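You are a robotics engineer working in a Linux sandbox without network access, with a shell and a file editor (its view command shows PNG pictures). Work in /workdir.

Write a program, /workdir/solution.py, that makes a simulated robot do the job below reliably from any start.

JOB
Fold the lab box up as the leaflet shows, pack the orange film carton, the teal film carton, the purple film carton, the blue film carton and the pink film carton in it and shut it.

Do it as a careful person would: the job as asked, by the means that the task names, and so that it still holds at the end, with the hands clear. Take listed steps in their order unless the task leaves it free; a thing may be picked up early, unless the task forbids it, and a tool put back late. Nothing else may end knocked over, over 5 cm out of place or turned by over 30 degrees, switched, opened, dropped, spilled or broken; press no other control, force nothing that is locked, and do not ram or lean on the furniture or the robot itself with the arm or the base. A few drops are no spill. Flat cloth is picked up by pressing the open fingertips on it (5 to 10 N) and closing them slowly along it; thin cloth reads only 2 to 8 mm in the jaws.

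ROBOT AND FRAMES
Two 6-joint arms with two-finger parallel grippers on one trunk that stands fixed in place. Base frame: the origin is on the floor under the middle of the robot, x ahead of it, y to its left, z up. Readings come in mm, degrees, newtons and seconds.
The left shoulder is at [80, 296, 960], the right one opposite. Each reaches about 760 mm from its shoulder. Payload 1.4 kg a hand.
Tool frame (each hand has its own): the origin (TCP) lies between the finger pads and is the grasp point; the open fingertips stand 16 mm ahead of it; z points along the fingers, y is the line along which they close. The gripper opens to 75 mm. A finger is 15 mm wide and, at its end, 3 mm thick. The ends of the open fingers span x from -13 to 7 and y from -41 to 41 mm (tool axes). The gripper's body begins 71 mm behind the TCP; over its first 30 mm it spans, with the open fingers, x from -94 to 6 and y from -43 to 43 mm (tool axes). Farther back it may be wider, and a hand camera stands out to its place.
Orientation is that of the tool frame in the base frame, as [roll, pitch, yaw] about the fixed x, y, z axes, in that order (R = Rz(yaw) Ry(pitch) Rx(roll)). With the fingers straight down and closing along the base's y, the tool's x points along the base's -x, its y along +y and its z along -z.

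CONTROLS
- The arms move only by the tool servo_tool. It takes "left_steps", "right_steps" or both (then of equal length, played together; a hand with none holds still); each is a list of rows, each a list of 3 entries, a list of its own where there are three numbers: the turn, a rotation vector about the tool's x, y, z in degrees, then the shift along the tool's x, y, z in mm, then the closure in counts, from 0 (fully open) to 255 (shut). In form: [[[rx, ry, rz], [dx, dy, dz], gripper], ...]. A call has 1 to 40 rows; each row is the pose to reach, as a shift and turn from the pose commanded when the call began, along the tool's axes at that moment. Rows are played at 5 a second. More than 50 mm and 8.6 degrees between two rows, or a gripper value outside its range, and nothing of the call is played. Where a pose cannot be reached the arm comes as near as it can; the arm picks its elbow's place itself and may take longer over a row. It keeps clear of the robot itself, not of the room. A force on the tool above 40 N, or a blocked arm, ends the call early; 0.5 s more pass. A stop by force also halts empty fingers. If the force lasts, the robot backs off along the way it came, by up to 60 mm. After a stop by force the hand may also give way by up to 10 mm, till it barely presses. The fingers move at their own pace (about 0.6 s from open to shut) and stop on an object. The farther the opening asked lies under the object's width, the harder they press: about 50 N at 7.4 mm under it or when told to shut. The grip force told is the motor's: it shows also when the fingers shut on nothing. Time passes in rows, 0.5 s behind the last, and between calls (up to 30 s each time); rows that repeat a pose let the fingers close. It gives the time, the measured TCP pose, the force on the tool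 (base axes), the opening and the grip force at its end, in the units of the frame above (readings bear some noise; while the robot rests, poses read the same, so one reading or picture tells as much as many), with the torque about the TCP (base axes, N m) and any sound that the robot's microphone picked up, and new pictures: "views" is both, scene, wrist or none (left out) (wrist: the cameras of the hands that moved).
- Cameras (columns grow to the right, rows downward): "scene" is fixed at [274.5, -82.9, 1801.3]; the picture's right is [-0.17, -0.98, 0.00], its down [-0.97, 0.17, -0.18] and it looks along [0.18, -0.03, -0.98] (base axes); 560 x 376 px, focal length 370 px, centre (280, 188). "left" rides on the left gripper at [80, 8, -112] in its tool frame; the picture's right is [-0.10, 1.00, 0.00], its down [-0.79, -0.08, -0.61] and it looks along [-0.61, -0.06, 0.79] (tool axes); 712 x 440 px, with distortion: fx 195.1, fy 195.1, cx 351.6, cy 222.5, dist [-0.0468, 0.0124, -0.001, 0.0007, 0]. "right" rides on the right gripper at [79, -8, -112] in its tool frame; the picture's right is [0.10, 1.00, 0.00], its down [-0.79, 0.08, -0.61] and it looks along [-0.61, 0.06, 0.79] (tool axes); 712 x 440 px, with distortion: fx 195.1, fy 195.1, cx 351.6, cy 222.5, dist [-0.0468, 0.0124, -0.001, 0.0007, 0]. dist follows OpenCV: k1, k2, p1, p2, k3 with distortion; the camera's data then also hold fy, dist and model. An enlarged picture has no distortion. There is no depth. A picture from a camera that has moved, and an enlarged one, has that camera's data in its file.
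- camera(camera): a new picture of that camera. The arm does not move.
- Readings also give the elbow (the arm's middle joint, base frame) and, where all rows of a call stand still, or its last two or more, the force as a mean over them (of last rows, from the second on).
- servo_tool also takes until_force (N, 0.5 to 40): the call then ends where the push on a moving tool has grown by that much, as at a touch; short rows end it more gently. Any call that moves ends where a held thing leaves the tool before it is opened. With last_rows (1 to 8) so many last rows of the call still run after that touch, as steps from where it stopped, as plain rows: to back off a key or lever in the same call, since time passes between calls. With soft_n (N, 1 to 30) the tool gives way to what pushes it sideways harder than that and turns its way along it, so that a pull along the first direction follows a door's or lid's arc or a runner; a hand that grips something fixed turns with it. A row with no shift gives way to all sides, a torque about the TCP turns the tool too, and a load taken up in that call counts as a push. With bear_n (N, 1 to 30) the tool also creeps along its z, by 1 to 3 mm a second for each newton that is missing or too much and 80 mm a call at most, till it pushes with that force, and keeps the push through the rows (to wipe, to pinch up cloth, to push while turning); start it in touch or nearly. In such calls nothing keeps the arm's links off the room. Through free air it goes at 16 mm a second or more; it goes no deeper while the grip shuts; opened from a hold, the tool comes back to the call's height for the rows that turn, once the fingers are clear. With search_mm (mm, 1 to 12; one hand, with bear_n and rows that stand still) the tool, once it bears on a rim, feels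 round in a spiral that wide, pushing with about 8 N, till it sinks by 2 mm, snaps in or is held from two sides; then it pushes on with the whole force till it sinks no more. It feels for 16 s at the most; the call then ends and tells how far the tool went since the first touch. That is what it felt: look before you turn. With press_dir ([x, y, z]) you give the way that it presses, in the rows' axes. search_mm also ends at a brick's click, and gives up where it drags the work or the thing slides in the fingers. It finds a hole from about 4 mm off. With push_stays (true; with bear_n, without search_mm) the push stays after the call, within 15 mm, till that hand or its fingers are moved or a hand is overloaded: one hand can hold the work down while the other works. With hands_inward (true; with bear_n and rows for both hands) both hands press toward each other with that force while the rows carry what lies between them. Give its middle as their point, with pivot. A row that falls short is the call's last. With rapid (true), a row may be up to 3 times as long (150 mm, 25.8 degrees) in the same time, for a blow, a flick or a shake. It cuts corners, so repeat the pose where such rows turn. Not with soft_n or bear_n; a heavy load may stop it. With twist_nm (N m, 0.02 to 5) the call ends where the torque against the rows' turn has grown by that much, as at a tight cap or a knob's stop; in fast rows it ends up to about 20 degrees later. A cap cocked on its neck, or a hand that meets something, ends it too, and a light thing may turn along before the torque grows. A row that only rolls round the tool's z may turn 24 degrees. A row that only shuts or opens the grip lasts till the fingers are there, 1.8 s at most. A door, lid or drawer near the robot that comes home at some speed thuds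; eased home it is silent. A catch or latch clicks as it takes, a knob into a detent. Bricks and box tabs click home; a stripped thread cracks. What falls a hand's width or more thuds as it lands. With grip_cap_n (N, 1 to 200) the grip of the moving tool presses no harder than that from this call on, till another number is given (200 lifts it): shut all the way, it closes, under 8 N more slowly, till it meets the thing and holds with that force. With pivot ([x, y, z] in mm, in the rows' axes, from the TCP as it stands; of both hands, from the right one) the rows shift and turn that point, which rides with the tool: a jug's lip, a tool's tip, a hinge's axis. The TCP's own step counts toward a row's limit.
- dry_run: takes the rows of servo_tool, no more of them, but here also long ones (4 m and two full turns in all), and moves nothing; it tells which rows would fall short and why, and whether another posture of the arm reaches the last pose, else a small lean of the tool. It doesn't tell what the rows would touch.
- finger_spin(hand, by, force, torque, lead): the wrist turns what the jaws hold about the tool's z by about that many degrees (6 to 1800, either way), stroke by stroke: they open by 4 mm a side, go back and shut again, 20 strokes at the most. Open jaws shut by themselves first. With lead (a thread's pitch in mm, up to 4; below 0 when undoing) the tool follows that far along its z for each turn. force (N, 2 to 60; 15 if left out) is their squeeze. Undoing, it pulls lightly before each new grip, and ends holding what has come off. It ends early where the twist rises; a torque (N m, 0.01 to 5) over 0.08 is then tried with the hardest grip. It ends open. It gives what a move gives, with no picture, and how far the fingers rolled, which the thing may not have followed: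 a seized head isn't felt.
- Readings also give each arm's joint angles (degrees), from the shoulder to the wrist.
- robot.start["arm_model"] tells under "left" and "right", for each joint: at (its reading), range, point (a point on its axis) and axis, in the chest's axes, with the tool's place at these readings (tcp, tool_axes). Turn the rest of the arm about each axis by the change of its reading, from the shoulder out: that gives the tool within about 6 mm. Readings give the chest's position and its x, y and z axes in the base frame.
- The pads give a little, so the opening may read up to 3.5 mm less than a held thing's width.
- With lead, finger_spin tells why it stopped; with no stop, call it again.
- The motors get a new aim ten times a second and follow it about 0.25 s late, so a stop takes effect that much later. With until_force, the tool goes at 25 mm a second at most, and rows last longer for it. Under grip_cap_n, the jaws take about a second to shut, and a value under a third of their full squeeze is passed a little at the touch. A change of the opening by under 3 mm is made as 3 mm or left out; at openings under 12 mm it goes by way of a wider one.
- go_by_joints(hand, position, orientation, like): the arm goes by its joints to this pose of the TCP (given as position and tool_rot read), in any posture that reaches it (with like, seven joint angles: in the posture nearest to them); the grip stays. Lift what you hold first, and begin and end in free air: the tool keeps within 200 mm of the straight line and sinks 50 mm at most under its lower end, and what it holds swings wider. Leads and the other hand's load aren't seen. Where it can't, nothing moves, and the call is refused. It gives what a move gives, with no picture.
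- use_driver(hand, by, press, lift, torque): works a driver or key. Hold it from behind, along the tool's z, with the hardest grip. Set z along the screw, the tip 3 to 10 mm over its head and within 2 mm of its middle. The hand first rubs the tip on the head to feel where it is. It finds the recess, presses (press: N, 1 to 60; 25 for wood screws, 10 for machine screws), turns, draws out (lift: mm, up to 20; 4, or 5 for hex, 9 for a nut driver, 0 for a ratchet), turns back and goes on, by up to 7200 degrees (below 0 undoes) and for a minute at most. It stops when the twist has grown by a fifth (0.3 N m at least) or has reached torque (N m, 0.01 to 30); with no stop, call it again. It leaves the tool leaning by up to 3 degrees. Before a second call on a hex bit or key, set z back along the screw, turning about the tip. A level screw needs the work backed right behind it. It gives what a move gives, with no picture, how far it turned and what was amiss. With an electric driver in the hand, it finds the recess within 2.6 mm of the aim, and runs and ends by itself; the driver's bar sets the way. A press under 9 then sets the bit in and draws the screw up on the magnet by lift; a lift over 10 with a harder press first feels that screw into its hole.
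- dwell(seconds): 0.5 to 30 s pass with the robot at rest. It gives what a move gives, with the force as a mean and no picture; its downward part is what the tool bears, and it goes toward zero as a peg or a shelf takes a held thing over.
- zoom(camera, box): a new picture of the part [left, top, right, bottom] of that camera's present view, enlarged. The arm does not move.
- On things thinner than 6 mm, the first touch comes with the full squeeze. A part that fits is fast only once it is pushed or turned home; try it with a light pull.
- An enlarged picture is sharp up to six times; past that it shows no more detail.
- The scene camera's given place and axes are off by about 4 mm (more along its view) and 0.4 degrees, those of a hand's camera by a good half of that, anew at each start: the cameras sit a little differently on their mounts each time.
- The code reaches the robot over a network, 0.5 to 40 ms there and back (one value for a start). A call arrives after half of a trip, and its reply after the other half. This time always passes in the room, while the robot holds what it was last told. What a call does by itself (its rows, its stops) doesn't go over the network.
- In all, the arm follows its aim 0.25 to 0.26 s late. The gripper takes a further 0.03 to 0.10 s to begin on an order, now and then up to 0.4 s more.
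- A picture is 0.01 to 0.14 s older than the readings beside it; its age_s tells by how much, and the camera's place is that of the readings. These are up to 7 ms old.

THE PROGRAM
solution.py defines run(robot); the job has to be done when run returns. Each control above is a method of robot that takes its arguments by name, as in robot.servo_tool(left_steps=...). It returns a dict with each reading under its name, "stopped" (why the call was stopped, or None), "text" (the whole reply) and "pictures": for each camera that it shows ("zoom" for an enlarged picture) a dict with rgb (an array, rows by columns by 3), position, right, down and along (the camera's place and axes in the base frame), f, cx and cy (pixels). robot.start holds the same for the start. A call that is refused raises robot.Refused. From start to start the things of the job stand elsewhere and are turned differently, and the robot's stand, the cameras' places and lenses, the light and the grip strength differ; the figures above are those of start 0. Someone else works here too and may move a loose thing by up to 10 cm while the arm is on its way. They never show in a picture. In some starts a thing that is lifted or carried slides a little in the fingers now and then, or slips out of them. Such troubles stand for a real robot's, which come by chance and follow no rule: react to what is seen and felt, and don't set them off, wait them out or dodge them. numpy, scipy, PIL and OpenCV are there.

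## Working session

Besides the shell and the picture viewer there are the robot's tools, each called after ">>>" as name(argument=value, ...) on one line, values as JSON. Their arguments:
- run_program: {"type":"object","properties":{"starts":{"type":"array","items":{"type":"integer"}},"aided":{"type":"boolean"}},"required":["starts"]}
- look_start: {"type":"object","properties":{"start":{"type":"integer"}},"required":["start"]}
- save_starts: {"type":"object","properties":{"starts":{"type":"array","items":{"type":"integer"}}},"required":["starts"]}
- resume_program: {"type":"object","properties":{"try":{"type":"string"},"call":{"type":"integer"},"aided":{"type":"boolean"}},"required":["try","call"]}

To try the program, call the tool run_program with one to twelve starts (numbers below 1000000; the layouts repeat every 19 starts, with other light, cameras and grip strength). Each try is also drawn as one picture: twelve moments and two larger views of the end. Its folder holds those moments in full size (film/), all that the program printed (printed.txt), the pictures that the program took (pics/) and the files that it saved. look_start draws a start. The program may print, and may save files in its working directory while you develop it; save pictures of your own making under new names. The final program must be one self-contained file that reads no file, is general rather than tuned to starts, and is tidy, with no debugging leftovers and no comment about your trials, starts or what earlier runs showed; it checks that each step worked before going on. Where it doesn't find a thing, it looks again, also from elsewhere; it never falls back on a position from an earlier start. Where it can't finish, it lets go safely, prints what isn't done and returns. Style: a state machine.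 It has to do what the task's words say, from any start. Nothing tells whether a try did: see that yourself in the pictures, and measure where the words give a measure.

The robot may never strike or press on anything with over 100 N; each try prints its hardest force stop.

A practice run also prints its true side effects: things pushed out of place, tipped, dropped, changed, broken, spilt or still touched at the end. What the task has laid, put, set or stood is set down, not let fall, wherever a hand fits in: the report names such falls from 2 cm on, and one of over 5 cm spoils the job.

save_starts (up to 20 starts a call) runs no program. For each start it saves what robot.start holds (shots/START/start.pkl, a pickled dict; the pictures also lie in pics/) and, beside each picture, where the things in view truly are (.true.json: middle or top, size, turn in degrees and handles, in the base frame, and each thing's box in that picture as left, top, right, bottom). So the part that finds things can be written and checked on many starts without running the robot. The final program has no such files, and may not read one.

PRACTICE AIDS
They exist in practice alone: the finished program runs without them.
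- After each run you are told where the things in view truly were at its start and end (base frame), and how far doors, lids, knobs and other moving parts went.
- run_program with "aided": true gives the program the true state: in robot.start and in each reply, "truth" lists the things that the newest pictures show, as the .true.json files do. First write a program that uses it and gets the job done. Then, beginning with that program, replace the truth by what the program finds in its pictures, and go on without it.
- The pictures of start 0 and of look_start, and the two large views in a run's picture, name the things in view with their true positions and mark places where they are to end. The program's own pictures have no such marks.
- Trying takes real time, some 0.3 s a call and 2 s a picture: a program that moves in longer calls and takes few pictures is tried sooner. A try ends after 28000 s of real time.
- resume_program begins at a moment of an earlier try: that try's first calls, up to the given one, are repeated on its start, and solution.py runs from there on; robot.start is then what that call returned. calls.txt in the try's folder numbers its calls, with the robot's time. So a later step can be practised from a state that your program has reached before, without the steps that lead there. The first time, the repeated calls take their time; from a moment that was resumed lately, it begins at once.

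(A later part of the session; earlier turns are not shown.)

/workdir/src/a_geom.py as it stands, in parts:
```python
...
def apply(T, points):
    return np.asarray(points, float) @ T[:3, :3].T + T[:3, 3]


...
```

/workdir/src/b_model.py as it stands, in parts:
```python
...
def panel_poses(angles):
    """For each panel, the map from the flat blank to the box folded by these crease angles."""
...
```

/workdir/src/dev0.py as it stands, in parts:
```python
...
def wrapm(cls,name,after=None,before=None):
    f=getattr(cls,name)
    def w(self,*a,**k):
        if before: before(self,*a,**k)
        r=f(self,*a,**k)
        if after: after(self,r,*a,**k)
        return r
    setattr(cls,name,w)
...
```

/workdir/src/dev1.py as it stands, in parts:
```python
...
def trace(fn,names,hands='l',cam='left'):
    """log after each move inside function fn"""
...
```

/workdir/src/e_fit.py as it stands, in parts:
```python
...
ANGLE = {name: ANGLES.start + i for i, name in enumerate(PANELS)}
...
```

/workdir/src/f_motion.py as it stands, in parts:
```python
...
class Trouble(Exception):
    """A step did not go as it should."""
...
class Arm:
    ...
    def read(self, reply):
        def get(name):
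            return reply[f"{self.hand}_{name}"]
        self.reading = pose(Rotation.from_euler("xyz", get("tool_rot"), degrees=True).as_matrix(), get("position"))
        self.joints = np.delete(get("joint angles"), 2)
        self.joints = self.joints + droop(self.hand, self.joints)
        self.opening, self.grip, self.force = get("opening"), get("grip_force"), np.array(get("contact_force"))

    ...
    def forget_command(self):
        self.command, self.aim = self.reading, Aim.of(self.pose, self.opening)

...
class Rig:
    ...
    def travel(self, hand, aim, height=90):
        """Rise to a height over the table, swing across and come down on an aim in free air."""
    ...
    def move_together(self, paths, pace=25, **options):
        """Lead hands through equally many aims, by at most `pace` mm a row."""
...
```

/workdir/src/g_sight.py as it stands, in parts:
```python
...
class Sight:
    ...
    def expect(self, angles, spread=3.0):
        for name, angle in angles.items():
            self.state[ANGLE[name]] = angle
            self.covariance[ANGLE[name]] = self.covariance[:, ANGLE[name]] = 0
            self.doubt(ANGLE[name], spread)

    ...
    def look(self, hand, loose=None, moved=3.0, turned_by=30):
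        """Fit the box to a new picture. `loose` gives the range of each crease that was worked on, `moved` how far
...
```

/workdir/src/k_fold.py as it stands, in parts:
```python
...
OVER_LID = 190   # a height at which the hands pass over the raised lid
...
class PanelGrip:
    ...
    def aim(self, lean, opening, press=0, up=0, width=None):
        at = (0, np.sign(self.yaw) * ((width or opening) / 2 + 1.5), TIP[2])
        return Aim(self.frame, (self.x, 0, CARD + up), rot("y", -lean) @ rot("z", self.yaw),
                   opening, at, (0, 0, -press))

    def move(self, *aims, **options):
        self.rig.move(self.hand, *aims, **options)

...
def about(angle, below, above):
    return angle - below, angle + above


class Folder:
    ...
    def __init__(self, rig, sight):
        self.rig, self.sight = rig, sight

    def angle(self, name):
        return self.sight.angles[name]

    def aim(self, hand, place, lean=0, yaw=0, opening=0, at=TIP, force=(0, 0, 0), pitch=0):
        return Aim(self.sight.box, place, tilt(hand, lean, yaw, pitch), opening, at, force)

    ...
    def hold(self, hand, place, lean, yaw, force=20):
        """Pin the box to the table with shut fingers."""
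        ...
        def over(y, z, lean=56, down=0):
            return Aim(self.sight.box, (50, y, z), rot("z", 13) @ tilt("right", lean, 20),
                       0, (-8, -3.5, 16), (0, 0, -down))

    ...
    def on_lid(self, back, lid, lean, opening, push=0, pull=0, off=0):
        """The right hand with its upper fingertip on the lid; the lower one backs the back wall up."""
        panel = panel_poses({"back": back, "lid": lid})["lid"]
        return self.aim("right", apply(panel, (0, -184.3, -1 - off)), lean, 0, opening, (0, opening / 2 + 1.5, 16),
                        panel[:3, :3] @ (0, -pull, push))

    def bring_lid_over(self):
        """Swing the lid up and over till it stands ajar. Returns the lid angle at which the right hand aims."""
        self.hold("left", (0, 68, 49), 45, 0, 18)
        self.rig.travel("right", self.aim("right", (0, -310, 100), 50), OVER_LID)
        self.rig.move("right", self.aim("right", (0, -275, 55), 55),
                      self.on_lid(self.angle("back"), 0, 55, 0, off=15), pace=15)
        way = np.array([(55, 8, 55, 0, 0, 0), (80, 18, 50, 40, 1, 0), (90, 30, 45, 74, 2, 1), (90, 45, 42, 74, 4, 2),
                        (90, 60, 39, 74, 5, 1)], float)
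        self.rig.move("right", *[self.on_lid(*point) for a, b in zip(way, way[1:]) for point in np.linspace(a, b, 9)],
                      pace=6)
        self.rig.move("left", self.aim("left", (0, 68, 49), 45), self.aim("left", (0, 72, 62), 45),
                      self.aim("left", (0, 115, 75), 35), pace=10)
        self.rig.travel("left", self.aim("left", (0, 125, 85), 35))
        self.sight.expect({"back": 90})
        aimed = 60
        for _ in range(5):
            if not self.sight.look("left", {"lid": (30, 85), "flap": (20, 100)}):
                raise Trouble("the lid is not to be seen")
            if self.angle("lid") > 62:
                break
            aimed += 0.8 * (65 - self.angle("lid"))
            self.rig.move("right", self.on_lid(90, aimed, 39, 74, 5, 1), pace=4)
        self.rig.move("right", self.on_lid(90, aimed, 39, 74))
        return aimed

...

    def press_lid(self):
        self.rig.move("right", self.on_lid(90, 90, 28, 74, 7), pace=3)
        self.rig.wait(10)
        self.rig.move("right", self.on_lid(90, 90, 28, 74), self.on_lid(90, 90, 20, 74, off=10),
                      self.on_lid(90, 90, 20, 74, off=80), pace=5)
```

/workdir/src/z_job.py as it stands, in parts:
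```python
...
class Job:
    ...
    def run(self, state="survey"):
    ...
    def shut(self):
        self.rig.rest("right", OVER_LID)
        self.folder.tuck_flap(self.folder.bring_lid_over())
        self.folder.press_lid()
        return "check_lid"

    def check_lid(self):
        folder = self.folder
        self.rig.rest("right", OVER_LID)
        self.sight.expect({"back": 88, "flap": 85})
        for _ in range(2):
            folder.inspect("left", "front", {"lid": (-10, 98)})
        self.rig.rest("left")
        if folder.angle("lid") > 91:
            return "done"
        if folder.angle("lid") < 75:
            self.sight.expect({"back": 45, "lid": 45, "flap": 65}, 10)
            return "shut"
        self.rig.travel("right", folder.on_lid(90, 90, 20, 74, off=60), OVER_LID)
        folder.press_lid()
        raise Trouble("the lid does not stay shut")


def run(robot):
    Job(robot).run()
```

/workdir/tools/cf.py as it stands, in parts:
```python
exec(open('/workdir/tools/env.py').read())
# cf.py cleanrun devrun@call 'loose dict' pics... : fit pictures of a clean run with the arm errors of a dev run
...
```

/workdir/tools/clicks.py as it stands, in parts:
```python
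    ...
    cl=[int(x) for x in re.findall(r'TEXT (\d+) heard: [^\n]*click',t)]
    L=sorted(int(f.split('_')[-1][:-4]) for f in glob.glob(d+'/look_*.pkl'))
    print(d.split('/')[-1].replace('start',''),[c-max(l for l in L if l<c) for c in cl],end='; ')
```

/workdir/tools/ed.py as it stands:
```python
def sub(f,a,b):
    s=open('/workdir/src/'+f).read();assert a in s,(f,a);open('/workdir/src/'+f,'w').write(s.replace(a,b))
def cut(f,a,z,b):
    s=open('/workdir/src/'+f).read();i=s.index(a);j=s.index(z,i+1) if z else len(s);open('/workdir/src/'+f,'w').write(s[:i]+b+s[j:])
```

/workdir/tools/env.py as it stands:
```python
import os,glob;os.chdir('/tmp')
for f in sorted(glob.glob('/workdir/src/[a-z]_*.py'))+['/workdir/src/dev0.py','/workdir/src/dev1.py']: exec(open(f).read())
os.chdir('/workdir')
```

```bash
cd /workdir && cat runs/124*/log.txt | cut -c1-170
```

```text
# roll_front_wall 460 t=1036
  look 463 r  0.96 119 
  look 468 l  0.96 169  front 51/52
   472 [52, 16, 71, None, 85] l [-56  66  90] [-58  65  88] o74 [ 4  2 -2] [392  41  -2]
   474 [74, 16, 71, None, 88] l [-56  38  93] [-59  38  92] o74 [ 4  3 -2] [392  41  -2]
   476 [74, 16, 71, None, 88] l [-57  44  76] [-57  43  72] o54 [ 2  1 -3] [393  41  -2]
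   478 [73, 21, 100, None, 88] l [-57  47  54] [-57  52  46] o42 [4 0 2] [393  41  -2]
   480 [78, 21, 104, None, 91] l [-57  46  36] [-58  49  40] o39 [ 2  0 10] [393  41  -2]
  TEXT 481 stopped in row 7 (left hand): the held thing left the tool; CPM go>roll_front_wall>roll_front>persist
   483 [88, 28, 123, None, 90] l [-57  50  24] [-59  54  22] o32 [ 2 -2  0] [393  41  -2]
   485 [90, 28, 128, None, 90] l [-57  58  24] [-59  59  22] o22 [ 3 -4  0] [393  41  -2]
   487 [91, 35, 130, None, 90] l [-57  70  27] [-59  70  23] o16 [ 1 -2 -5] [393  42  -2]
  look 489 r  0.97 37 [-2  6  0]
  TEXT 493 heard: click, click go>roll_front_wall>press_tabs>clasp>persist
  look 500 l  1.00 181  front 89/89
# square_back_ears 500 t=1109
END 501 t=1109 FBE 81 NBE 83 NS 89 FS 90 NFE 90 inner 93 rim 86 front 89 FFE 90
```

```bash
cd /workdir && python3 - <<'E'
exec(open('/workdir/tools/env.py').read())
import glob,pickle
for d in sorted(glob.glob('runs/11[1347]_*')):
    o=[]
    for f in sorted(glob.glob(d+'/look_*.pkl'),key=lambda f:int(f.split('_')[-1][:-4]))[-8:]:
        x=pickle.load(open(f,'rb'))
        if 'bring_lid' in x['where'] and 'hold' not in x['where']:
            s=x['state'];o.append('%.0f+%.0f/%.0f+%.0f e%.0f'%(s[ANGLE['back']],s[ANGLE['lid']],x['ang'].get('back',0) if 'back' in x['seen'] else -1,x['ang'].get('lid',0),s[ANGLE['back']]+s[ANGLE['lid']]-x['ang'].get('back',0)-x['ang'].get('lid',0)))
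    if o: print(d[5:].replace('start',''),*o,sep='  ')
E
```

```text
111_19  90+59/90+59 e0  92+64/90+66 e0  90+70/86+82 e-9
111_3  91+58/90+58 e0  91+65/90+66 e-0
111_4  90+58/90+58 e0  92+64/90+66 e-0
111_7  90+60/90+59 e0  91+64/90+64 e-0
111_8  90+59/90+58 e1  91+64/90+65 e0
113_10  90+59/90+58 e0  90+65/90+65 e0
113_13  91+57/90+58 e0  92+63/90+65 e-0
113_5  91+57/90+58 e0  92+66/90+67 e0
113_6  90+58/90+58 e0  90+65/90+64 e0
113_9  91+58/90+58 e0  91+66/90+66 e1
114_1  90+59/90+58 e0  91+65/90+66 e0
114_11  90+62/90+61 e0  89+66/90+64 e0
114_12  90+57/90+57 e0  91+63/90+66 e-2
114_14  90+59/90+58 e0  91+63/90+64 e0
114_15  90+59/90+58 e0  92+65/90+66 e0
114_17  90+59/90+58 e0  91+65/90+66 e0
114_18  90+59/90+58 e0  90+64/90+64 e0
114_19  91+59/90+59 e-0  91+64/90+65 e-0
117_102  90+61/90+59 e1  91+64/90+64 e0
117_105  91+56/90+57 e-0  91+65/90+66 e-0
117_108  91+59/90+59 e0  91+65/90+66 e0
117_111  91+59/90+59 e-0  91+65/90+66 e-1
```

```bash
cd /workdir && python3 - <<'E'
exec(open('/workdir/tools/ed.py').read())
cut('k_fold.py','    def bring_lid_over(self):','    def press_lid(self):','''    def lid_tilt(self):
        """The lid's angle as it would be on an upright back wall."""
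        return self.angle("back") + self.angle("lid") - 90

    def lower_lid(self, aimed, least, push):
        """Push the lid on till it is seen past `least` degrees. Returns the angle at which the right hand then aims."""
        for pushes_left in range(3, -1, -1):
            self.sight.expect({"back": 90})
            if not self.sight.look("left", {"lid": about(least, 28, 20), "flap": (20, 130)}):
                raise Trouble("the lid is not to be seen")
            if self.lid_tilt() > least or not pushes_left:
                return aimed
            aimed += min(0.8 * (least + 3 - self.lid_tilt()), 10)
            self.rig.move("right", self.on_lid(90, aimed, 38, 74, push, 1), pace=4)

    def bring_lid_over(self):
        """Swing the lid up and over till it stands ajar. Returns the lid angle at which the right hand aims."""
        push = 5 if self.angle("lid") < 20 else 1.5   # a crease that has been bent before resists less
        self.hold("left", (0, 68, 49), 45, 0, 18)
        self.rig.travel("right", self.aim("right", (0, -310, 100), 50), OVER_LID)
        self.rig.move("right", self.aim("right", (0, -275, 55), 55),
                      self.on_lid(self.angle("back"), 0, 55, 0, off=15), pace=15)
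        way = np.array([(55, 8, 55, 0, 0, 0), (80, 18, 50, 40, 0.2 * push, 0), (90, 30, 45, 74, 0.4 * push, 1),
                        (90, 45, 42, 74, 0.8 * push, 2), (90, 60, 39, 74, push, 1)])
        self.rig.move("right", *[self.on_lid(*point) for a, b in zip(way, way[1:]) for point in np.linspace(a, b, 9)],
                      pace=6)
        self.rig.move("left", self.aim("left", (0, 68, 49), 45), self.aim("left", (0, 72, 62), 45),
                      self.aim("left", (0, 115, 75), 35), pace=10)
        self.rig.travel("left", self.aim("left", (0, 125, 85), 35))
        aimed = self.lower_lid(60, 62, push)
        self.rig.move("right", self.on_lid(90, aimed, 39, 74))
        return aimed

    def tuck_flap(self, aimed):
        """Bend the flap in with a fingertip and lower the lid till the flap is behind the front wall."""
        def tip(y, z):
            return self.aim("left", (0, y, z), 25, 0, 50, (0, 25, 16))

        def on_flap(lid, flap, push=0):
            panel = panel_poses({"back": 90, "lid": lid, "flap": flap})["flap"]
            return self.aim("left", apply(panel, (0, -293, -2)), 25, 0, 50, (0, 25, 16), panel[:3, 2] * push)

        lid = self.lid_tilt()
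        self.rig.move("left", tip(150, 95), tip(120, 125))
        self.rig.move("left", on_flap(lid, min(self.angle("flap"), 68) - 38), on_flap(lid, 40),
                      on_flap(lid, 70), on_flap(lid, 90, 2), on_flap(lid, 115, 4), pace=3)
        aimed += 80 - lid
        self.rig.move_together({"left": [on_flap(79, 115, 4)], "right": [self.on_lid(90, aimed, 38, 74, 3, 1)]}, pace=3)
        self.lower_lid(aimed, 78, 4)
        self.rig.move("left", tip(66, 58), tip(100, 80), tip(150, 90), pace=6)

''')
E
cat > src/x2.py <<'E'
def go(tag):
    for a in JOB.rig.arms.values(): a.forget_command()
    trace('tuck_flap bring_lid_over press_lid lower_lid',['back','lid','flap'],'lr')
    JOB.run(tag)
E
./mk 'FROM="117_start102@843";FATAL=True;VERB=1' x2; sed -n 812,842p runs/116_start102/calls.txt | awk '{printf "%s:%s:%s ",$1,$2,substr($4,1,3)}'; tail -n +843 runs/116_start102/calls.txt | grep -E "camera|dwell" | awk '{printf "%s:%s ",$1,substr($4,1,3)}'; tail -1 runs/116_start102/calls.txt
```

```text
812:1798.2:ser 813:1799.7:ser 814:1801.0:ser 815:1802.5:ser 816:1803.4:ser 817:1803.4:cam 818:1808.3:ser 819:1809.0:go_ 820:1812.2:ser 821:1812.9:go_ 822:1812.9:cam 823:1814.5:ser 824:1816.4:ser 825:1820.2:ser 826:1820.9:go_ 827:1823.6:ser 828:1832.3:ser 829:1834.1:ser 830:1836.6:ser 831:1837.7:ser 832:1838.4:go_ 833:1838.4:cam 834:1840.3:ser 835:1840.3:cam 836:1842.4:ser 837:1843.7:ser 838:1850.1:ser 839:1852.4:ser 840:1856.7:ser 841:1858.4:ser 842:1868.9:dwe 848:cam 851:cam 856:cam 867:cam 869:cam 871:cam 873:cam 875:cam 883:dwe 889:cam 892:cam 895:cam 898:cam 904:dwe 914:cam 917:cam 923:dwe 933:cam 936:cam 942:dwe 952:cam 955:cam 961:dwe 974 2157.6 s go_by_joints
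```

>>> resume_program(try="116_start102", call=819, aided=true)

```text
start 102: the program ran to its end; ended at 1894 s after 58 calls; force stops 0; side effects: none; picture: runs/125_start102/film.png
truly, at the start (base frame, mm): lab box middle [327.0, 110.0, 741.0], turned -168.0 degrees; orange film carton middle [585.0, 394.0, 754.0], turned 154.0 degrees; lab box inside top [327.0, 109.0, 743.0], turned -168.0 degrees; teal film carton middle [626.0, 60.0, 754.0], turned -79.0 degrees; purple film carton middle [541.0, 175.0, 754.0], turned 90.0 degrees; blue film carton middle [546.0, 16.0, 758.0], turned -84.0 degrees; pink film carton middle [519.0, 98.0, 758.0], turned 169.0 degrees; lab box wall top middle [299.0, 236.0, 741.0], turned to -0.0 degrees (shut 90.0, open 0.0); lab box inner wall middle [293.0, 262.0, 741.0], turned to 0.0 degrees (shut 90.0, open 0.0); lab box front wall middle [305.0, 209.0, 741.0], turned to -0.0 degrees (shut 90.0, open 0.0); lab box left front ear middle [408.0, 233.0, 741.0], turned to -0.0 degrees (shut 90.0, open 0.0); lab box right front ear middle [202.0, 188.0, 741.0], turned to -0.0 degrees (shut 90.0, open 0.0); lab box left side middle [430.0, 133.0, 741.0], turned to 0.0 degrees (shut 90.0, open 0.0); lab box right side middle [224.0, 88.0, 741.0], turned to 0.0 degrees (shut 90.0, open 0.0); lab box lid flap middle [388.0, -170.0, 741.0], turned to 0.0 degrees (shut 90.0, open 0.0); lab box back wall middle [348.0, 12.0, 741.0], turned to -0.0 degrees (shut 90.0, open 0.0)
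truly, at the end (base frame, mm): lab box middle [351.0, 24.0, 741.0], turned -179.0 degrees; lab box inside top [351.0, 22.0, 743.0], turned -179.0 degrees; lab box wall top middle [349.0, 97.0, 789.0], turned to 91.8 degrees (shut 90.0, open 0.0); lab box front wall middle [349.0, 101.0, 766.0], turned to 89.4 degrees (shut 90.0, open 0.0); lab box inner wall middle [349.0, 93.0, 766.0], turned to 87.4 degrees (shut 90.0, open 0.0); lab box back wall middle [353.0, -54.0, 766.0], turned to 87.5 degrees (shut 90.0, open 0.0); lab box lid middle [351.0, 17.0, 786.0], turned to 95.1 degrees (shut 90.0, open 0.0); lab box right side middle [269.0, 22.0, 766.0], turned to 89.7 degrees (shut 90.0, open 0.0); lab box right lid wing middle [274.0, 17.0, 768.0], turned to 89.5 degrees (shut 90.0, open 0.0); yellow-dotted cap middle [365.0, 575.0, 746.0], turned 90.0 degrees; lab box left side middle [432.0, 26.0, 766.0], turned to 89.7 degrees (shut 90.0, open 0.0); blue-dotted cap middle [460.0, 575.0, 746.0], turned 90.0 degrees; green-taped lens middle [365.0, 665.0, 773.0], turned -105.0 degrees; white-taped lens middle [465.0, 665.0, 776.0], turned -95.0 degrees
truly, parts that move: lab box wall top turns from 90 (shut) to 0 (open) degrees: -0 at the start, -0.3 to 93.6 on the way, 91.8 at the end; lab box inner wall turns from 90 (shut) to 0 (open) degrees: 0 at the start, 0 to 138.8 on the way, 87.4 at the end; lab box front wall turns from 90 (shut) to 0 (open) degrees: -0 at the start, -0.1 to 90.6 on the way, 89.4 at the end; lab box left front ear turns from 90 (shut) to 0 (open) degrees: -0 at the start, -27.9 to 143.1 on the way, 89.6 at the end; lab box right front ear turns from 90 (shut) to 0 (open) degrees: -0 at the start, -27.5 to 140.7 on the way, 89.6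 at the end; lab box left side turns from 90 (shut) to 0 (open) degrees: 0 at the start, 0 to 146.6 on the way, 89.7 at the end; lab box right side turns from 90 (shut) to 0 (open) degrees: 0 at the start, 0 to 146 on the way, 89.7 at the end; lab box lid flap turns from 90 (shut) to 0 (open) degrees: 0 at the start, 0 to 114.3 on the way, 84.5 at the end
The box is folded, packed and shut.
```

```bash
cd /workdir && cat runs/125*/log.txt | tr -s ' ' | cut -c1-190
```

```text
# shut 844 t=1810
 look 849 l 0.98 242 
 851 [None, None, 67] l [ 1 67 61] [-4 69 59] o0 [0 0 1] r [ -36 -322 190] [ -41 -321 186] o40 [-1 0 -1] [350 23 1]
 853 [None, None, 67] l [ 1 67 49] [ 0 69 47] o0 [ 0 -1 13] r [ -36 -322 190] [ -41 -321 186] o40 [-2 -1 0] [350 23 1]
 857 [None, -1, 83] l [ 0 67 49] [ 0 69 47] o0 [ 0 0 14] r [ -2 -176 47] [ -7 -178 50] o0 [ 0 -4 0] [351 23 1]
 860 [90, 59, 68] l [ 0 67 49] [ 0 69 47] o0 [ 0 -1 13] r [ -1 -26 81] [ -1 -19 83] o75 [-4 -2 3] [351 23 1]
 862 [90, 60, 68] l [ 0 114 75] [ 3 113 77] o0 [ 0 0 -3] r [ -1 -26 81] [ 0 -19 82] o75 [-3 -2 3] [351 23 1]
 look 865 l 1.00 110 lid 61/60 flap 99/68
 867 [90, 63, 68] l [ 0 124 85] [ 0 125 84] o0 [1 0 1] r [ 0 -23 79] [ 0 -19 78] o75 [-3 -2 3] [351 23 1]
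 look 868 l 1.00 104 lid 63/63 flap 81/68
 870 [90, 61, 68] l [ 0 124 85] [ 0 125 84] o0 [-1 -1 2] r [ 0 -23 79] [ 1 -22 81] o74 [-1 -1 3] [351 23 1]
 872 [90, 60, 68] l [ -1 121 125] [ 3 119 124] o50 [ 0 0 -2] r [ 0 -23 79] [ 1 -22 81] o75 [0 1 3] [351 23 1]
 874 [89, 61, 108] l [-1 58 87] [-1 52 89] o50 [-5 5 1] r [ 0 -23 79] [ 1 -23 82] o74 [-1 -1 3] [351 23 1]
 876 [86, 78, 111] l [-1 63 51] [ 0 56 56] o50 [-1 2 1] r [ 0 -17 63] [ 0 -18 67] o75 [-2 -4 7] [351 23 1]
 look 877 l 0.97 86 lid 63/78 flap 111/111
 879 [86, 80, 111] l [-1 63 51] [ 0 56 53] o50 [-1 2 0] r [ 0 -17 53] [ 0 -18 64] o75 [ 0 -6 12] [351 23 1]
 look 880 l 1.00 90 lid 79/80 flap 113/111
 882 [86, 81, 111] l [-1 63 51] [ 0 56 53] o50 [0 1 0] r [ 0 -18 49] [ 0 -18 62] o75 [ 1 -5 14] [351 23 1]
 look 883 l 1.00 94 lid 80/81 flap 116/111
 885 [88, 95, None] l [ -1 147 90] [ -2 149 89] o50 [ 4 -1 -1] r [ 0 -19 49] [ 0 -18 47] o75 [0 0 5] [351 24 1]
 887 [88, 95, None] l [ -1 147 90] [ -2 149 89] o50 [ 3 -1 -1] r [ -1 -19 52] [ 1 -19 47] o75 [0 1 2] [351 24 1]
 890 [88, 95, 84] l [ -1 147 90] [ -2 149 89] o50 [ 4 -1 -1] r [ -1 -19 132] [ 0 -17 132] o74 [ 0 0 -2] [351 24 1]
# check_lid 890 t=1880
 look 895 l 1.00 168 lid 95/95
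 look 898 l 1.00 168 lid 96/95
END 901 t=1894 rim 92 inner 87 front 89 FFE 90 NFE 90 FS 90 NS 90 flap 84 back 88 NW 90 FBE 89 NBE 89 FW 88 lid 95
```

```bash
cd /workdir && python3 - <<'E'
exec(open('/workdir/tools/ed.py').read())
cut('k_fold.py','    def lid_tilt(self):','    def bring_lid_over(self):','''    def see_lid(self, lid=(30, 85), flap=(45, 85)):
        """The lid's angle, as it would be on an upright back wall."""
        self.sight.expect({"back": 89})
        if not self.sight.look("left", {"lid": lid, "flap": flap}):
            raise Trouble("the lid is not to be seen")
        return self.angle("back") + self.angle("lid") - 90

''')
sub('k_fold.py','''        aimed = self.lower_lid(60, 62, push)
''','''        aimed = 60
        for _ in range(3):
            missing = 66 - self.see_lid()
            if missing < 4:
                break
            aimed += min(0.8 * missing, 8)
            self.rig.move("right", self.on_lid(90, aimed, 39, 74, push, 1), pace=4)
''')
sub('k_fold.py','(0, -293, -2)','(0, -290, -2)')
cut('k_fold.py','        lid = self.lid_tilt()\n','        self.rig.move("left", tip(66, 58)','''        lid = self.see_lid()
        self.rig.move("left", tip(150, 95), tip(120, 125))
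        self.rig.move("left", on_flap(lid, 25), on_flap(lid, 45), on_flap(lid, 70), on_flap(lid, 90, 2),
                      on_flap(lid, 115, 4), pace=3)
        for goal in (81, 83, 85):
            self.rig.move_together({"left": [on_flap(goal, 115, 4)],
                                    "right": [self.on_lid(90, aimed + goal - lid, 38, 74, 4, 1)]}, pace=3)
            if self.see_lid((68, 90), (100, 130)) > 77:
                break
''')
E
./mk 'FROM="117_start102@843";FATAL=True;VERB=1' x2
```

```text
(no output)
```

>>> resume_program(try="116_start102", call=819, aided=true)

```text
start 102: the program ran to its end; ended at 1893 s after 53 calls; force stops 0; side effects: none; picture: runs/126_start102/film.png
truly, at the start (base frame, mm): lab box middle [327.0, 110.0, 741.0], turned -168.0 degrees; orange film carton middle [585.0, 394.0, 754.0], turned 154.0 degrees; lab box inside top [327.0, 109.0, 743.0], turned -168.0 degrees; teal film carton middle [626.0, 60.0, 754.0], turned -79.0 degrees; purple film carton middle [541.0, 175.0, 754.0], turned 90.0 degrees; blue film carton middle [546.0, 16.0, 758.0], turned -84.0 degrees; pink film carton middle [519.0, 98.0, 758.0], turned 169.0 degrees; lab box wall top middle [299.0, 236.0, 741.0], turned to -0.0 degrees (shut 90.0, open 0.0); lab box inner wall middle [293.0, 262.0, 741.0], turned to 0.0 degrees (shut 90.0, open 0.0); lab box front wall middle [305.0, 209.0, 741.0], turned to -0.0 degrees (shut 90.0, open 0.0); lab box left front ear middle [408.0, 233.0, 741.0], turned to -0.0 degrees (shut 90.0, open 0.0); lab box right front ear middle [202.0, 188.0, 741.0], turned to -0.0 degrees (shut 90.0, open 0.0); lab box left side middle [430.0, 133.0, 741.0], turned to 0.0 degrees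 (shut 90.0, open 0.0); lab box right side middle [224.0, 88.0, 741.0], turned to 0.0 degrees (shut 90.0, open 0.0); lab box lid flap middle [388.0, -170.0, 741.0], turned to 0.0 degrees (shut 90.0, open 0.0); lab box back wall middle [348.0, 12.0, 741.0], turned to -0.0 degrees (shut 90.0, open 0.0)
truly, at the end (base frame, mm): lab box middle [351.0, 23.0, 741.0], turned -179.0 degrees; lab box inside top [351.0, 21.0, 743.0], turned -179.0 degrees; lab box wall top middle [349.0, 96.0, 789.0], turned to 91.9 degrees (shut 90.0, open 0.0); lab box front wall middle [349.0, 100.0, 766.0], turned to 89.4 degrees (shut 90.0, open 0.0); lab box inner wall middle [349.0, 93.0, 766.0], turned to 87.2 degrees (shut 90.0, open 0.0); lab box back wall middle [353.0, -55.0, 766.0], turned to 87.5 degrees (shut 90.0, open 0.0); lab box lid middle [351.0, 16.0, 786.0], turned to 95.1 degrees (shut 90.0, open 0.0); lab box right side middle [269.0, 21.0, 766.0], turned to 89.7 degrees (shut 90.0, open 0.0); lab box right lid wing middle [274.0, 16.0, 768.0], turned to 89.5 degrees (shut 90.0, open 0.0); yellow-dotted cap middle [365.0, 575.0, 746.0], turned 90.0 degrees; lab box left side middle [433.0, 25.0, 766.0], turned to 89.7 degrees (shut 90.0, open 0.0); blue-dotted cap middle [460.0, 575.0, 746.0], turned 90.0 degrees; white-taped lens middle [465.0, 665.0, 776.0], turned -95.0 degrees
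truly, parts that move: lab box wall top turns from 90 (shut) to 0 (open) degrees: -0 at the start, -0 to 92 on the way, 91.9 at the end; lab box inner wall turns from 90 (shut) to 0 (open) degrees: 0 at the start, 0 to 87.2 on the way, 87.2 at the end; lab box front wall turns from 90 (shut) to 0 (open) degrees: -0 at the start, -0 to 90.5 on the way, 89.4 at the end; lab box left front ear turns from 90 (shut) to 0 (open) degrees: -0 at the start, -0 to -0 on the way, -0 at the end; lab box right front ear turns from 90 (shut) to 0 (open) degrees: -0 at the start, -0 to 89.6 on the way, 89.6 at the end; lab box left side turns from 90 (shut) to 0 (open) degrees: 0 at the start, 0 to 89.7 on the way, 89.7 at the end; lab box right side turns from 90 (shut) to 0 (open) degrees: 0 at the start, 0 to 89.7 on the way, 89.7 at the end; lab box lid flap turns from 90 (shut) to 0 (open) degrees: 0 at the start, 0 to 106.1 on the way, 84.5 at the end
The box is folded, packed and shut.
```

```bash
cd /workdir && cat runs/126*/log.txt | tr -s ' ' | cut -c1-190 | tail -n +8
```

```text
 look 865 l 1.00 110 lid 63/60 flap 73/68
 867 [90, 64, 68] l [ 0 124 85] [ -1 125 85] o0 [ 1 -1 1] r [ 0 -23 78] [ -1 -19 78] o75 [-3 -2 3] [351 23 1]
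 look 868 l 1.00 105 lid 65/64 flap 64/68
 870 [90, 62, 68] l [ 0 124 85] [ -1 125 85] o0 [ 0 -1 2] r [ 0 -23 78] [ 1 -22 80] o75 [-2 0 -1] [351 23 1]
 look 871 l 1.00 106 lid 63/62 flap 78/68
 873 [90, 62, 68] l [ -2 121 125] [ 2 119 124] o50 [ 0 0 -2] r [ 0 -23 78] [ 1 -21 81] o75 [ 0 1 -1] [351 23 1]
 875 [87, 65, 100] l [-1 57 92] [-2 53 94] o50 [-4 5 1] r [ 0 -23 78] [ 0 -23 82] o74 [-1 -1 0] [351 23 1]
 877 [86, 82, 106] l [-1 64 49] [-2 58 53] o50 [-1 2 1] r [ -1 -16 60] [ -1 -17 62] o75 [-3 -4 8] [351 23 1]
 look 878 l 1.00 86 lid 82/82 flap 112/106
 880 [87, 85, 91] l [ 0 148 90] [ -1 149 90] o50 [ 3 -1 -1] r [ -1 -16 60] [ 0 -17 59] o75 [-3 -3 6] [351 23 1]
 882 [88, 95, None] l [ 0 148 90] [ -3 149 89] o50 [ 4 -2 -1] r [ 0 -18 52] [ 0 -19 47] o75 [-3 -2 5] [351 23 1]
 885 [88, 95, 84] l [ 0 148 90] [ -3 149 89] o50 [ 3 -1 -1] r [ 0 -18 132] [ 0 -18 130] o74 [ 0 0 -3] [351 23 1]
# check_lid 885 t=1878
 look 890 l 1.00 168 lid 96/95
 look 893 l 1.00 168 lid 95/95
END 896 t=1892 rim 92 inner 87 front 89 FFE 90 NFE 90 FS 90 NS 90 flap 84 back 88 NW 90 FBE 89 NBE 89 FW 88 lid 95
```

```bash
cd /workdir && python3 - <<'E'
exec(open('/workdir/tools/ed.py').read())
sub('k_fold.py','on_flap(lid, 115, 4), pace=3)','on_flap(lid, 115, 5), pace=3)')
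sub('k_fold.py','[on_flap(goal, 115, 4)]','[on_flap(goal, 115, 4.5)]')
open('src/k_fold.py','a').write('''
    def unhook_flap(self):
        """Run a fingertip up the front wall. If the flap hangs over it, the lid then springs open."""
        self.rig.travel("left", self.aim("left", (0, 125, 40), 55))
        self.rig.move("left", *[self.aim("left", (0, y, z), 55) for y, z in ((115, 18), (81, 18), (78, 64), (110, 80))],
                      pace=5)
''')
sub('z_job.py','''        folder.press_lid()
        raise Trouble("the lid does not stay shut")''','''        folder.press_lid()
        folder.unhook_flap()
        raise Trouble("the lid does not stay shut")''')
E
cat > src/x2.py <<'E'
def go(tag):
    for a in JOB.rig.arms.values(): a.forget_command()
    trace('tuck_flap bring_lid_over unhook',['back','lid','flap'],'')
    JOB.run(tag)
E
./mk 'FROM="117_start102@867";FATAL=False;VERB=1' x2
```

```text
(no output)
```

>>> resume_program(try="116_start102", call=886, aided=true)

```text
start 102: the program ran to its end; ended at 2354 s after 229 calls; force stops 0; side effects: none; picture: runs/127_start102/film.png
truly, at the start (base frame, mm): lab box middle [327.0, 110.0, 741.0], turned -168.0 degrees; orange film carton middle [585.0, 394.0, 754.0], turned 154.0 degrees; lab box inside top [327.0, 109.0, 743.0], turned -168.0 degrees; teal film carton middle [626.0, 60.0, 754.0], turned -79.0 degrees; purple film carton middle [541.0, 175.0, 754.0], turned 90.0 degrees; blue film carton middle [546.0, 16.0, 758.0], turned -84.0 degrees; pink film carton middle [519.0, 98.0, 758.0], turned 169.0 degrees; lab box wall top middle [299.0, 236.0, 741.0], turned to -0.0 degrees (shut 90.0, open 0.0); lab box inner wall middle [293.0, 262.0, 741.0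], turned to 0.0 degrees (shut 90.0, open 0.0); lab box front wall middle [305.0, 209.0, 741.0], turned to -0.0 degrees (shut 90.0, open 0.0); lab box left front ear middle [408.0, 233.0, 741.0], turned to -0.0 degrees (shut 90.0, open 0.0); lab box right front ear middle [202.0, 188.0, 741.0], turned to -0.0 degrees (shut 90.0, open 0.0); lab box left side middle [430.0, 133.0, 741.0], turned to 0.0 degrees (shut 90.0, open 0.0); lab box right side middle [224.0, 88.0, 741.0], turned to 0.0 degrees (shut 90.0, open 0.0); lab box lid flap middle [388.0, -170.0, 741.0], turned to 0.0 degrees (shut 90.0, open 0.0); lab box back wall middle [348.0, 12.0, 741.0], turned to -0.0 degrees (shut 90.0, open 0.0)
truly, at the end (base frame, mm): lab box middle [345.0, 367.0, 741.0], turned -175.0 degrees; orange film carton middle [296.0, 329.0, 757.0], turned -82.0 degrees; lab box inside top [345.0, 366.0, 743.0], turned -175.0 degrees; teal film carton middle [401.0, 341.0, 757.0], turned -89.0 degrees; purple film carton middle [349.0, 329.0, 757.0], turned -85.0 degrees; blue film carton middle [375.0, 397.0, 761.0], turned -156.0 degrees; pink film carton middle [307.0, 389.0, 761.0], turned 170.0 degrees; lab box lid flap middle [356.0, 233.0, 924.0], turned to 54.4 degrees (shut 90.0, open 0.0); lab box right lid wing middle [278.0, 247.0, 847.0], turned to 92.9 degrees (shut 90.0, open 0.0); lab box lid middle [355.0, 237.0, 840.0], turned to 39.4 degrees (shut 90.0, open 0.0); lab box left lid wing middle [434.0, 260.0, 847.0], turned to 79.4 degrees (shut 90.0, open 0.0); lab box right back ear middle [297.0, 289.0, 765.0], turned to 88.3 degrees (shut 90.0, open 0.0); lab box back wall middle [353.0, 272.0, 756.0], turned to 37.3 degrees (shut 90.0, open 0.0); lab box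 right side middle [264.0, 361.0, 766.0], turned to 91.5 degrees (shut 90.0, open 0.0); lab box left back ear middle [405.0, 299.0, 766.0], turned to 89.8 degrees (shut 90.0, open 0.0); lab box wall top middle [339.0, 441.0, 789.0], turned to 90.6 degrees (shut 90.0, open 0.0)
truly, parts that move: lab box wall top turns from 90 (shut) to 0 (open) degrees: -0 at the start, -0 to 92 on the way, 90.6 at the end; lab box inner wall turns from 90 (shut) to 0 (open) degrees: 0 at the start, 0 to 88.5 on the way, 88.5 at the end; lab box front wall turns from 90 (shut) to 0 (open) degrees: -0 at the start, -0 to 89.8 on the way, 89.4 at the end; lab box left front ear turns from 90 (shut) to 0 (open) degrees: -0 at the start, -0 to -0 on the way, -0 at the end; lab box right front ear turns from 90 (shut) to 0 (open) degrees: -0 at the start, -0 to 89.6 on the way, 89.6 at the end; lab box left side turns from 90 (shut) to 0 (open) degrees: 0 at the start, 0 to 91.6 on the way, 89.2 at the end; lab box right side turns from 90 (shut) to 0 (open) degrees: 0 at the start, 0 to 91.6 on the way, 91.5 at the end; lab box lid flap turns from 90 (shut) to 0 (open) degrees: 0 at the start, 0 to 111 on the way, 54.4 at the end
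Not done: 'check lid' and all that follows it, because the box is not to be seen.
```

```bash
cd /workdir && cat runs/127*/log.txt | tr -s ' ' | cut -c1-150 | head -70
```

```text
# check_lid 868 t=1968
 look 873 l 0.85 192 [ -1 -14 0] back 93/87 lid 80/87 flap 85/48
 look 876 l 0.85 202 [ 0 -14 1] back 94/87 lid 79/87 flap 85/48
 887 [70, 58, 54] [358 41 3]
TROUBLE 887 the lid does not stay shut check_lid
 look 896 l 0.82 200 [-2 -5 -1] lid 4/? flap 85/55
 look 899 l 0.82 202 lid 5/? flap 85/55
# shut 901 t=2036
 look 904 l 1.00 229 
 906 [None, 53, None] [358 41 3]
 908 [None, 53, None] [358 41 3]
 912 [52, 53, None] [358 41 3]
 915 [65, 57, None] [359 65 3]
 917 [66, 56, None] [358 77 4]
 look 920 l 0.80 181 back 88/67 lid 33/56 flap 65/? FW 89/80
 922 [67, 56, 55] [356 129 4]
 look 923 l 0.61 178 [ 1 -52 0] back 89/67 lid 36/56 flap 64/55
 925 [68, 56, 55] [357 135 4]
 look 926 l 0.61 178 [ 1 -61 0] back 88/68 lid 37/56 flap 66/55
 928 [68, 55, 55] [357 138 5]
 930 [68, 55, 55] [357 139 5]
 look 931 l 0.62 173 [ 1 -66 -1] back 89/68 lid 38/55 flap 62/55
 933 [60, 59, 52] [356 146 5]
 936 [46, 27, 56] [354 171 4]
 938 [40, 40, 56] [354 173 4]
 look 939 l NO 0.42 88 [ 3 -100 1] back 88/40 lid 72/40 flap 106/56 FW 89/80
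TROUBLE 939 the lid is not to be seen shut>tuck_flap>see_lid
 look 948 l NO 0.47 129 [ 4 -99 2] lid 79/42 flap 113/56 FW 89/80
 950 [42, 42, None] [354 173 4]
 952 [42, None, None] [354 173 4]
 956 [42, 42, None] [354 173 4]
 959 [42, 42, None] [354 173 4]
 961 [42, 42, None] [354 173 4]
 look 964 l 0.86 163 back 89/42 lid 32/42 flap 68/? FW 89/80
 966 [54, 57, 84] [351 240 5]
 look 967 l 0.58 160 [ 1 -66 -1] back 90/54 lid 35/57 flap 66/84
 969 [50, 57, 90] [350 252 5]
 look 970 l 0.62 159 [ 1 -78 -1] back 89/50 lid 36/57 flap 65/90
 972 [48, 57, 91] [349 257 5]
 974 [48, 57, 92] [349 257 5]
 look 975 l NO 0.52 159 [ 1 -82 -1] back 90/48 lid 35/57 flap 66/92
TROUBLE 975 the lid is not to be seen shut>tuck_flap>see_lid
 look 984 l 0.60 139 [ 2 -89 0] lid 58/45 flap 65/58 FW 89/80
 986 [50, 45, None] [349 265 4]
 988 [50, None, None] [349 265 4]
 992 [50, 45, None] [349 265 4]
 995 [50, 45, None] [349 265 4]
 997 [50, 45, None] [349 265 4]
 look 1000 l 0.81 178 back 89/50 lid 31/45 flap 58/? FW 89/80
 1002 [62, 57, 68] [347 319 4]
 look 1003 l 0.72 169 [ 1 -53 0] back 89/62 lid 38/57 flap 64/68 FW 89/80
 1005 [58, 60, 70] [347 327 5]
 look 1006 l 0.72 169 [ 0 -64 -1] back 89/58 lid 38/60 flap 62/70 FW 89/80
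 1008 [52, 64, 70] [347 334 5]
 1010 [52, 64, 69] [347 335 5]
 look 1011 l 0.70 169 [ 0 -70 0] back 89/52 lid 38/64 flap 62/69 FW 89/80
 1013 [51, 56, 64] [347 346 4]
 1016 [44, 29, 53] [345 367 5]
 1018 [41, 40, 54] [345 367 5]
 look 1019 l 0.63 114 [ 2 -102 1] back 89/41 lid 75/40 flap 106/54 FW 89/80
 1021 [41, 40, 54] [345 367 5]
 look 1022 l 0.66 131 [ 3 -155 2] back 90/41 lid 85/40 flap 129/54 FW 89/80
 1024 [37, 39, None] [345 367 5]
 TIGHT 1027 {'joint': -22} go>shut>press_lid
# check_lid 1027 t=2253
 TIGHT 1028 {'joint': -7} go>check_lid>rest>travel
 look 1032 l NO 0.23 65 [ 3 -67 17] back 88/37 lid 57/? FW 89/79
 look 1035 l NO 0.23 195 [ 56 -184 43] lid 85/39 flap 85/54 FW 89/79
 look 1038 l NO 0.33 159 [ -34 -347 -5] lid 60/39 flap 85/54 FW 89/79
TROUBLE 1038 the box is not to be seen check_lid>inspect
```

```bash
cd /workdir && python3 - <<'E'
exec(open('/workdir/tools/ed.py').read())
cut('k_fold.py','    def bring_lid_over(self):','    def tuck_flap(self, aimed):','''    def swing_lid(self):
        """Swing the lid up and over. Returns the push that keeps it ajar. Once its crease has been bent,
        the back wall has to be pushed up first, or the wings jam on the ears."""
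        def behind(y, z, lean, opening, push):
            return self.aim("right", (0, y, z), lean, 0, opening, (0, -opening / 2, 16), (0, push, 0))

        self.rig.travel("right", self.aim("right", (0, -310, 100), 50), OVER_LID)
        if self.lid_bent:
            posture, push, first = behind, 1.5, behind(-160, 25, 55, 0, 0)
            way = np.array([(-135, 22, 55, 0, 0), (-100, 30, 55, 0, 2), (-79, 40, 52, 0, 3), (-79, 39, 50, 74, 2)])
        else:
            posture, push, first = self.on_lid, 5, self.on_lid(self.angle("back"), 0, 55, 0, off=15)
            way = np.array([(55, 8, 55, 0, 0, 0), (80, 18, 50, 40, 1, 0), (90, 30, 45, 74, 2, 1),
                            (90, 45, 42, 74, 4, 2)])
        self.rig.move("right", self.aim("right", (0, -275, 55), 55), first, pace=15)
        self.rig.move("right", *[posture(*point) for a, b in zip(way, way[1:]) for point in np.linspace(a, b, 9)],
                      self.on_lid(90, 60, 39, 74, push, 1), pace=4)
        self.lid_bent = True
        return push

    def bring_lid_over(self):
        """Leave the lid ajar under the right hand. Returns the lid angle at which that hand aims."""
        if self.lid_bent:
            self.sight.expect({"back": 45, "lid": 45, "flap": 60}, 10)
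        self.hold("left", (0, 68, 49), 45, 0, 18)
        aimed, push = 60, self.swing_lid()
        self.rig.move("left", self.aim("left", (0, 68, 49), 45), self.aim("left", (0, 72, 62), 45),
                      self.aim("left", (0, 115, 75), 35), pace=10)
        self.rig.travel("left", self.aim("left", (0, 125, 85), 35))
        for _ in range(3):
            missing = 66 - self.see_lid()
            if missing > 22:
                raise Trouble("the lid is stuck")
            if missing < 4:
                break
            aimed += min(0.8 * missing, 8)
            self.rig.move("right", self.on_lid(90, aimed, 39, 74, push, 1), pace=4)
        self.rig.move("right", self.on_lid(90, aimed, 39, 74))
        return aimed

''')
sub('k_fold.py','''        self.rig, self.sight = rig, sight

    def angle''','''        self.rig, self.sight, self.lid_bent = rig, sight, False

    def angle''')
sub('z_job.py','''            self.sight.expect({"back": 45, "lid": 45, "flap": 65}, 10)
''','')
E
cat > src/x2.py <<'E'
def go(tag):
    for a in JOB.rig.arms.values(): a.forget_command()
    JOB.folder.lid_bent=True
    trace('tuck_flap bring_lid_over unhook',['back','lid','flap'],'')
    n=[0]
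    def w(s):
        n[0]+=1
        if n[0]>1: raise Halt
    wrapm(Job,'withdraw',None,w)
    JOB.run(tag)
E
./mk 'FROM="117_start102@867";FATAL=False;VERB=1' x2
```

```text
(no output)
```

>>> resume_program(try="116_start102", call=886, aided=true)

```text
start 102: the program ran to its end; ended at 2069 s after 54 calls; force stops 0; side effects: lab box lid is still touched; picture: runs/128_start102/film.png
truly, at the start (base frame, mm): lab box middle [327.0, 110.0, 741.0], turned -168.0 degrees; orange film carton middle [585.0, 394.0, 754.0], turned 154.0 degrees; lab box inside top [327.0, 109.0, 743.0], turned -168.0 degrees; teal film carton middle [626.0, 60.0, 754.0], turned -79.0 degrees; purple film carton middle [541.0, 175.0, 754.0], turned 90.0 degrees; blue film carton middle [546.0, 16.0, 758.0], turned -84.0 degrees; pink film carton middle [519.0, 98.0, 758.0], turned 169.0 degrees; lab box wall top middle [299.0, 236.0, 741.0], turned to -0.0 degrees (shut 90.0, open 0.0); lab box inner wall middle [293.0, 262.0, 741.0], turned to 0.0 degrees (shut 90.0, open 0.0); lab box front wall middle [305.0, 209.0, 741.0], turned to -0.0 degrees (shut 90.0, open 0.0); lab box left front ear middle [408.0, 233.0, 741.0], turned to -0.0 degrees (shut 90.0, open 0.0); lab box right front ear middle [202.0, 188.0, 741.0], turned to -0.0 degrees (shut 90.0, open 0.0); lab box left side middle [430.0, 133.0, 741.0], turned to 0.0 degrees (shut 90.0, open 0.0); lab box right side middle [224.0, 88.0, 741.0], turned to 0.0 degrees (shut 90.0, open 0.0); lab box lid flap middle [388.0, -170.0, 741.0], turned to 0.0 degrees (shut 90.0, open 0.0); lab box back wall middle [348.0, 12.0, 741.0], turned to -0.0 degrees (shut 90.0, open 0.0)
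truly, at the end (base frame, mm): lab box middle [355.0, 60.0, 741.0], turned -178.0 degrees; orange film carton middle [310.0, 38.0, 757.0], turned -86.0 degrees; teal film carton middle [407.0, 42.0, 757.0], turned -91.0 degrees; purple film carton middle [358.0, 25.0, 757.0], turned -87.0 degrees; blue film carton middle [384.0, 99.0, 761.0], turned -173.0 degrees; pink film carton middle [323.0, 96.0, 761.0], turned 179.0 degrees; lab box back wall middle [359.0, -18.0, 766.0], turned to 87.0 degrees (shut 90.0, open 0.0); lab box lid middle [357.0, 28.0, 843.0], turned to 44.4 degrees (shut 90.0, open 0.0); lab box wall top middle [352.0, 134.0, 789.0], turned to 90.9 degrees (shut 90.0, open 0.0); lab box right back ear middle [305.0, -15.0, 765.0], turned to 90.2 degrees (shut 90.0, open 0.0); lab box left back ear middle [412.0, -11.0, 765.0], turned to 90.0 degrees (shut 90.0, open 0.0); lab box front wall middle [352.0, 137.0, 766.0], turned to 89.4 degrees (shut 90.0, open 0.0); lab box inner wall middle [353.0, 130.0, 766.0], turned to 88.2 degrees (shut 90.0, open 0.0); lab box lid flap middle [354.0, 95.0, 895.0], turned to 54.8 degrees (shut 90.0, open 0.0); lab box right front ear middle [301.0, 131.0, 765.0], turned to 89.6 degrees (shut 90.0, open 0.0); lab box right lid wing middle [280.0, 41.0, 833.0], turned to 92.9 degrees (shut 90.0, open 0.0)
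truly, parts that move: lab box wall top turns from 90 (shut) to 0 (open) degrees: -0 at the start, -0 to 91.8 on the way, 90.9 at the end; lab box inner wall turns from 90 (shut) to 0 (open) degrees: 0 at the start, 0 to 88.2 on the way, 88.2 at the end; lab box front wall turns from 90 (shut) to 0 (open) degrees: -0 at the start, -0 to 90.5 on the way, 89.4 at the end; lab box left front ear turns from 90 (shut) to 0 (open) degrees: -0 at the start, -0 to -0 on the way, -0 at the end; lab box right front ear turns from 90 (shut) to 0 (open) degrees: -0 at the start, -0 to 89.6 on the way, 89.6 at the end; lab box left side turns from 90 (shut) to 0 (open) degrees: 0 at the start, 0 to 91.6 on the way, 91.5 at the end; lab box right side turns from 90 (shut) to 0 (open) degrees: 0 at the start, 0 to 91.6 on the way, 91.6 at the end; lab box lid flap turns from 90 (shut) to 0 (open) degrees: 0 at the start, 0 to 54.8 on the way, 54.8 at the end
```

```bash
cd /workdir && cat runs/128*/log.txt | tr -s ' ' | cut -c1-150 | head -50
```

```text
# check_lid 868 t=1968
 look 873 l 0.88 191 [ -1 -14 0] back 93/87 lid 80/87 flap 85/48
 look 876 l 0.86 202 [ 0 -13 1] back 94/87 lid 79/87 flap 85/48
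 887 [70, 58, 54] [357 41 3]
TROUBLE 887 the lid does not stay shut check_lid
 look 896 l 0.82 199 [-2 -4 -1] lid 4/53 flap 85/55
 look 899 l 0.83 219 lid 9/53 flap 85/55
# shut 901 t=2036
 look 904 l 0.99 228 
 906 [None, 53, 55] [357 41 3]
 908 [None, 53, None] [357 41 3]
 912 [52, 53, None] [357 41 3]
 915 [87, 45, 55] [357 47 3]
 917 [87, 44, 55] [355 60 2]
 look 920 l 0.98 213 lid 43/44 flap 58/55
END 921 t=2067 rim 91 inner 88 front 89 FFE 90 NFE 90 FS 92 NS 92 flap 55 back 87 NW 93 FBE 90 NBE 90 FW 86 lid 44
```

```bash
cd /workdir && python3 - <<'E'
exec(open('/workdir/tools/ed.py').read())
sub('k_fold.py','''        self.lid_bent = True
        return push
''','''        self.lid_bent = True
        for force in (9, 15, 22):   # the wings may have caught on the sides
            if self.see_lid() > 50:
                break
            self.rig.move("right", self.on_lid(90, 50, 39, 74, force, -force / 2), self.on_lid(90, 60, 39, 74, push, 1),
                          pace=3)
        return push
''')
E
sed -i "s/\['back','lid','flap'\],'')/['back','lid','flap','near side','far side'],'r')/" src/x2.py
./mk 'FROM="117_start102@867";FATAL=False;VERB=1' x2
```

```text
(no output)
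```

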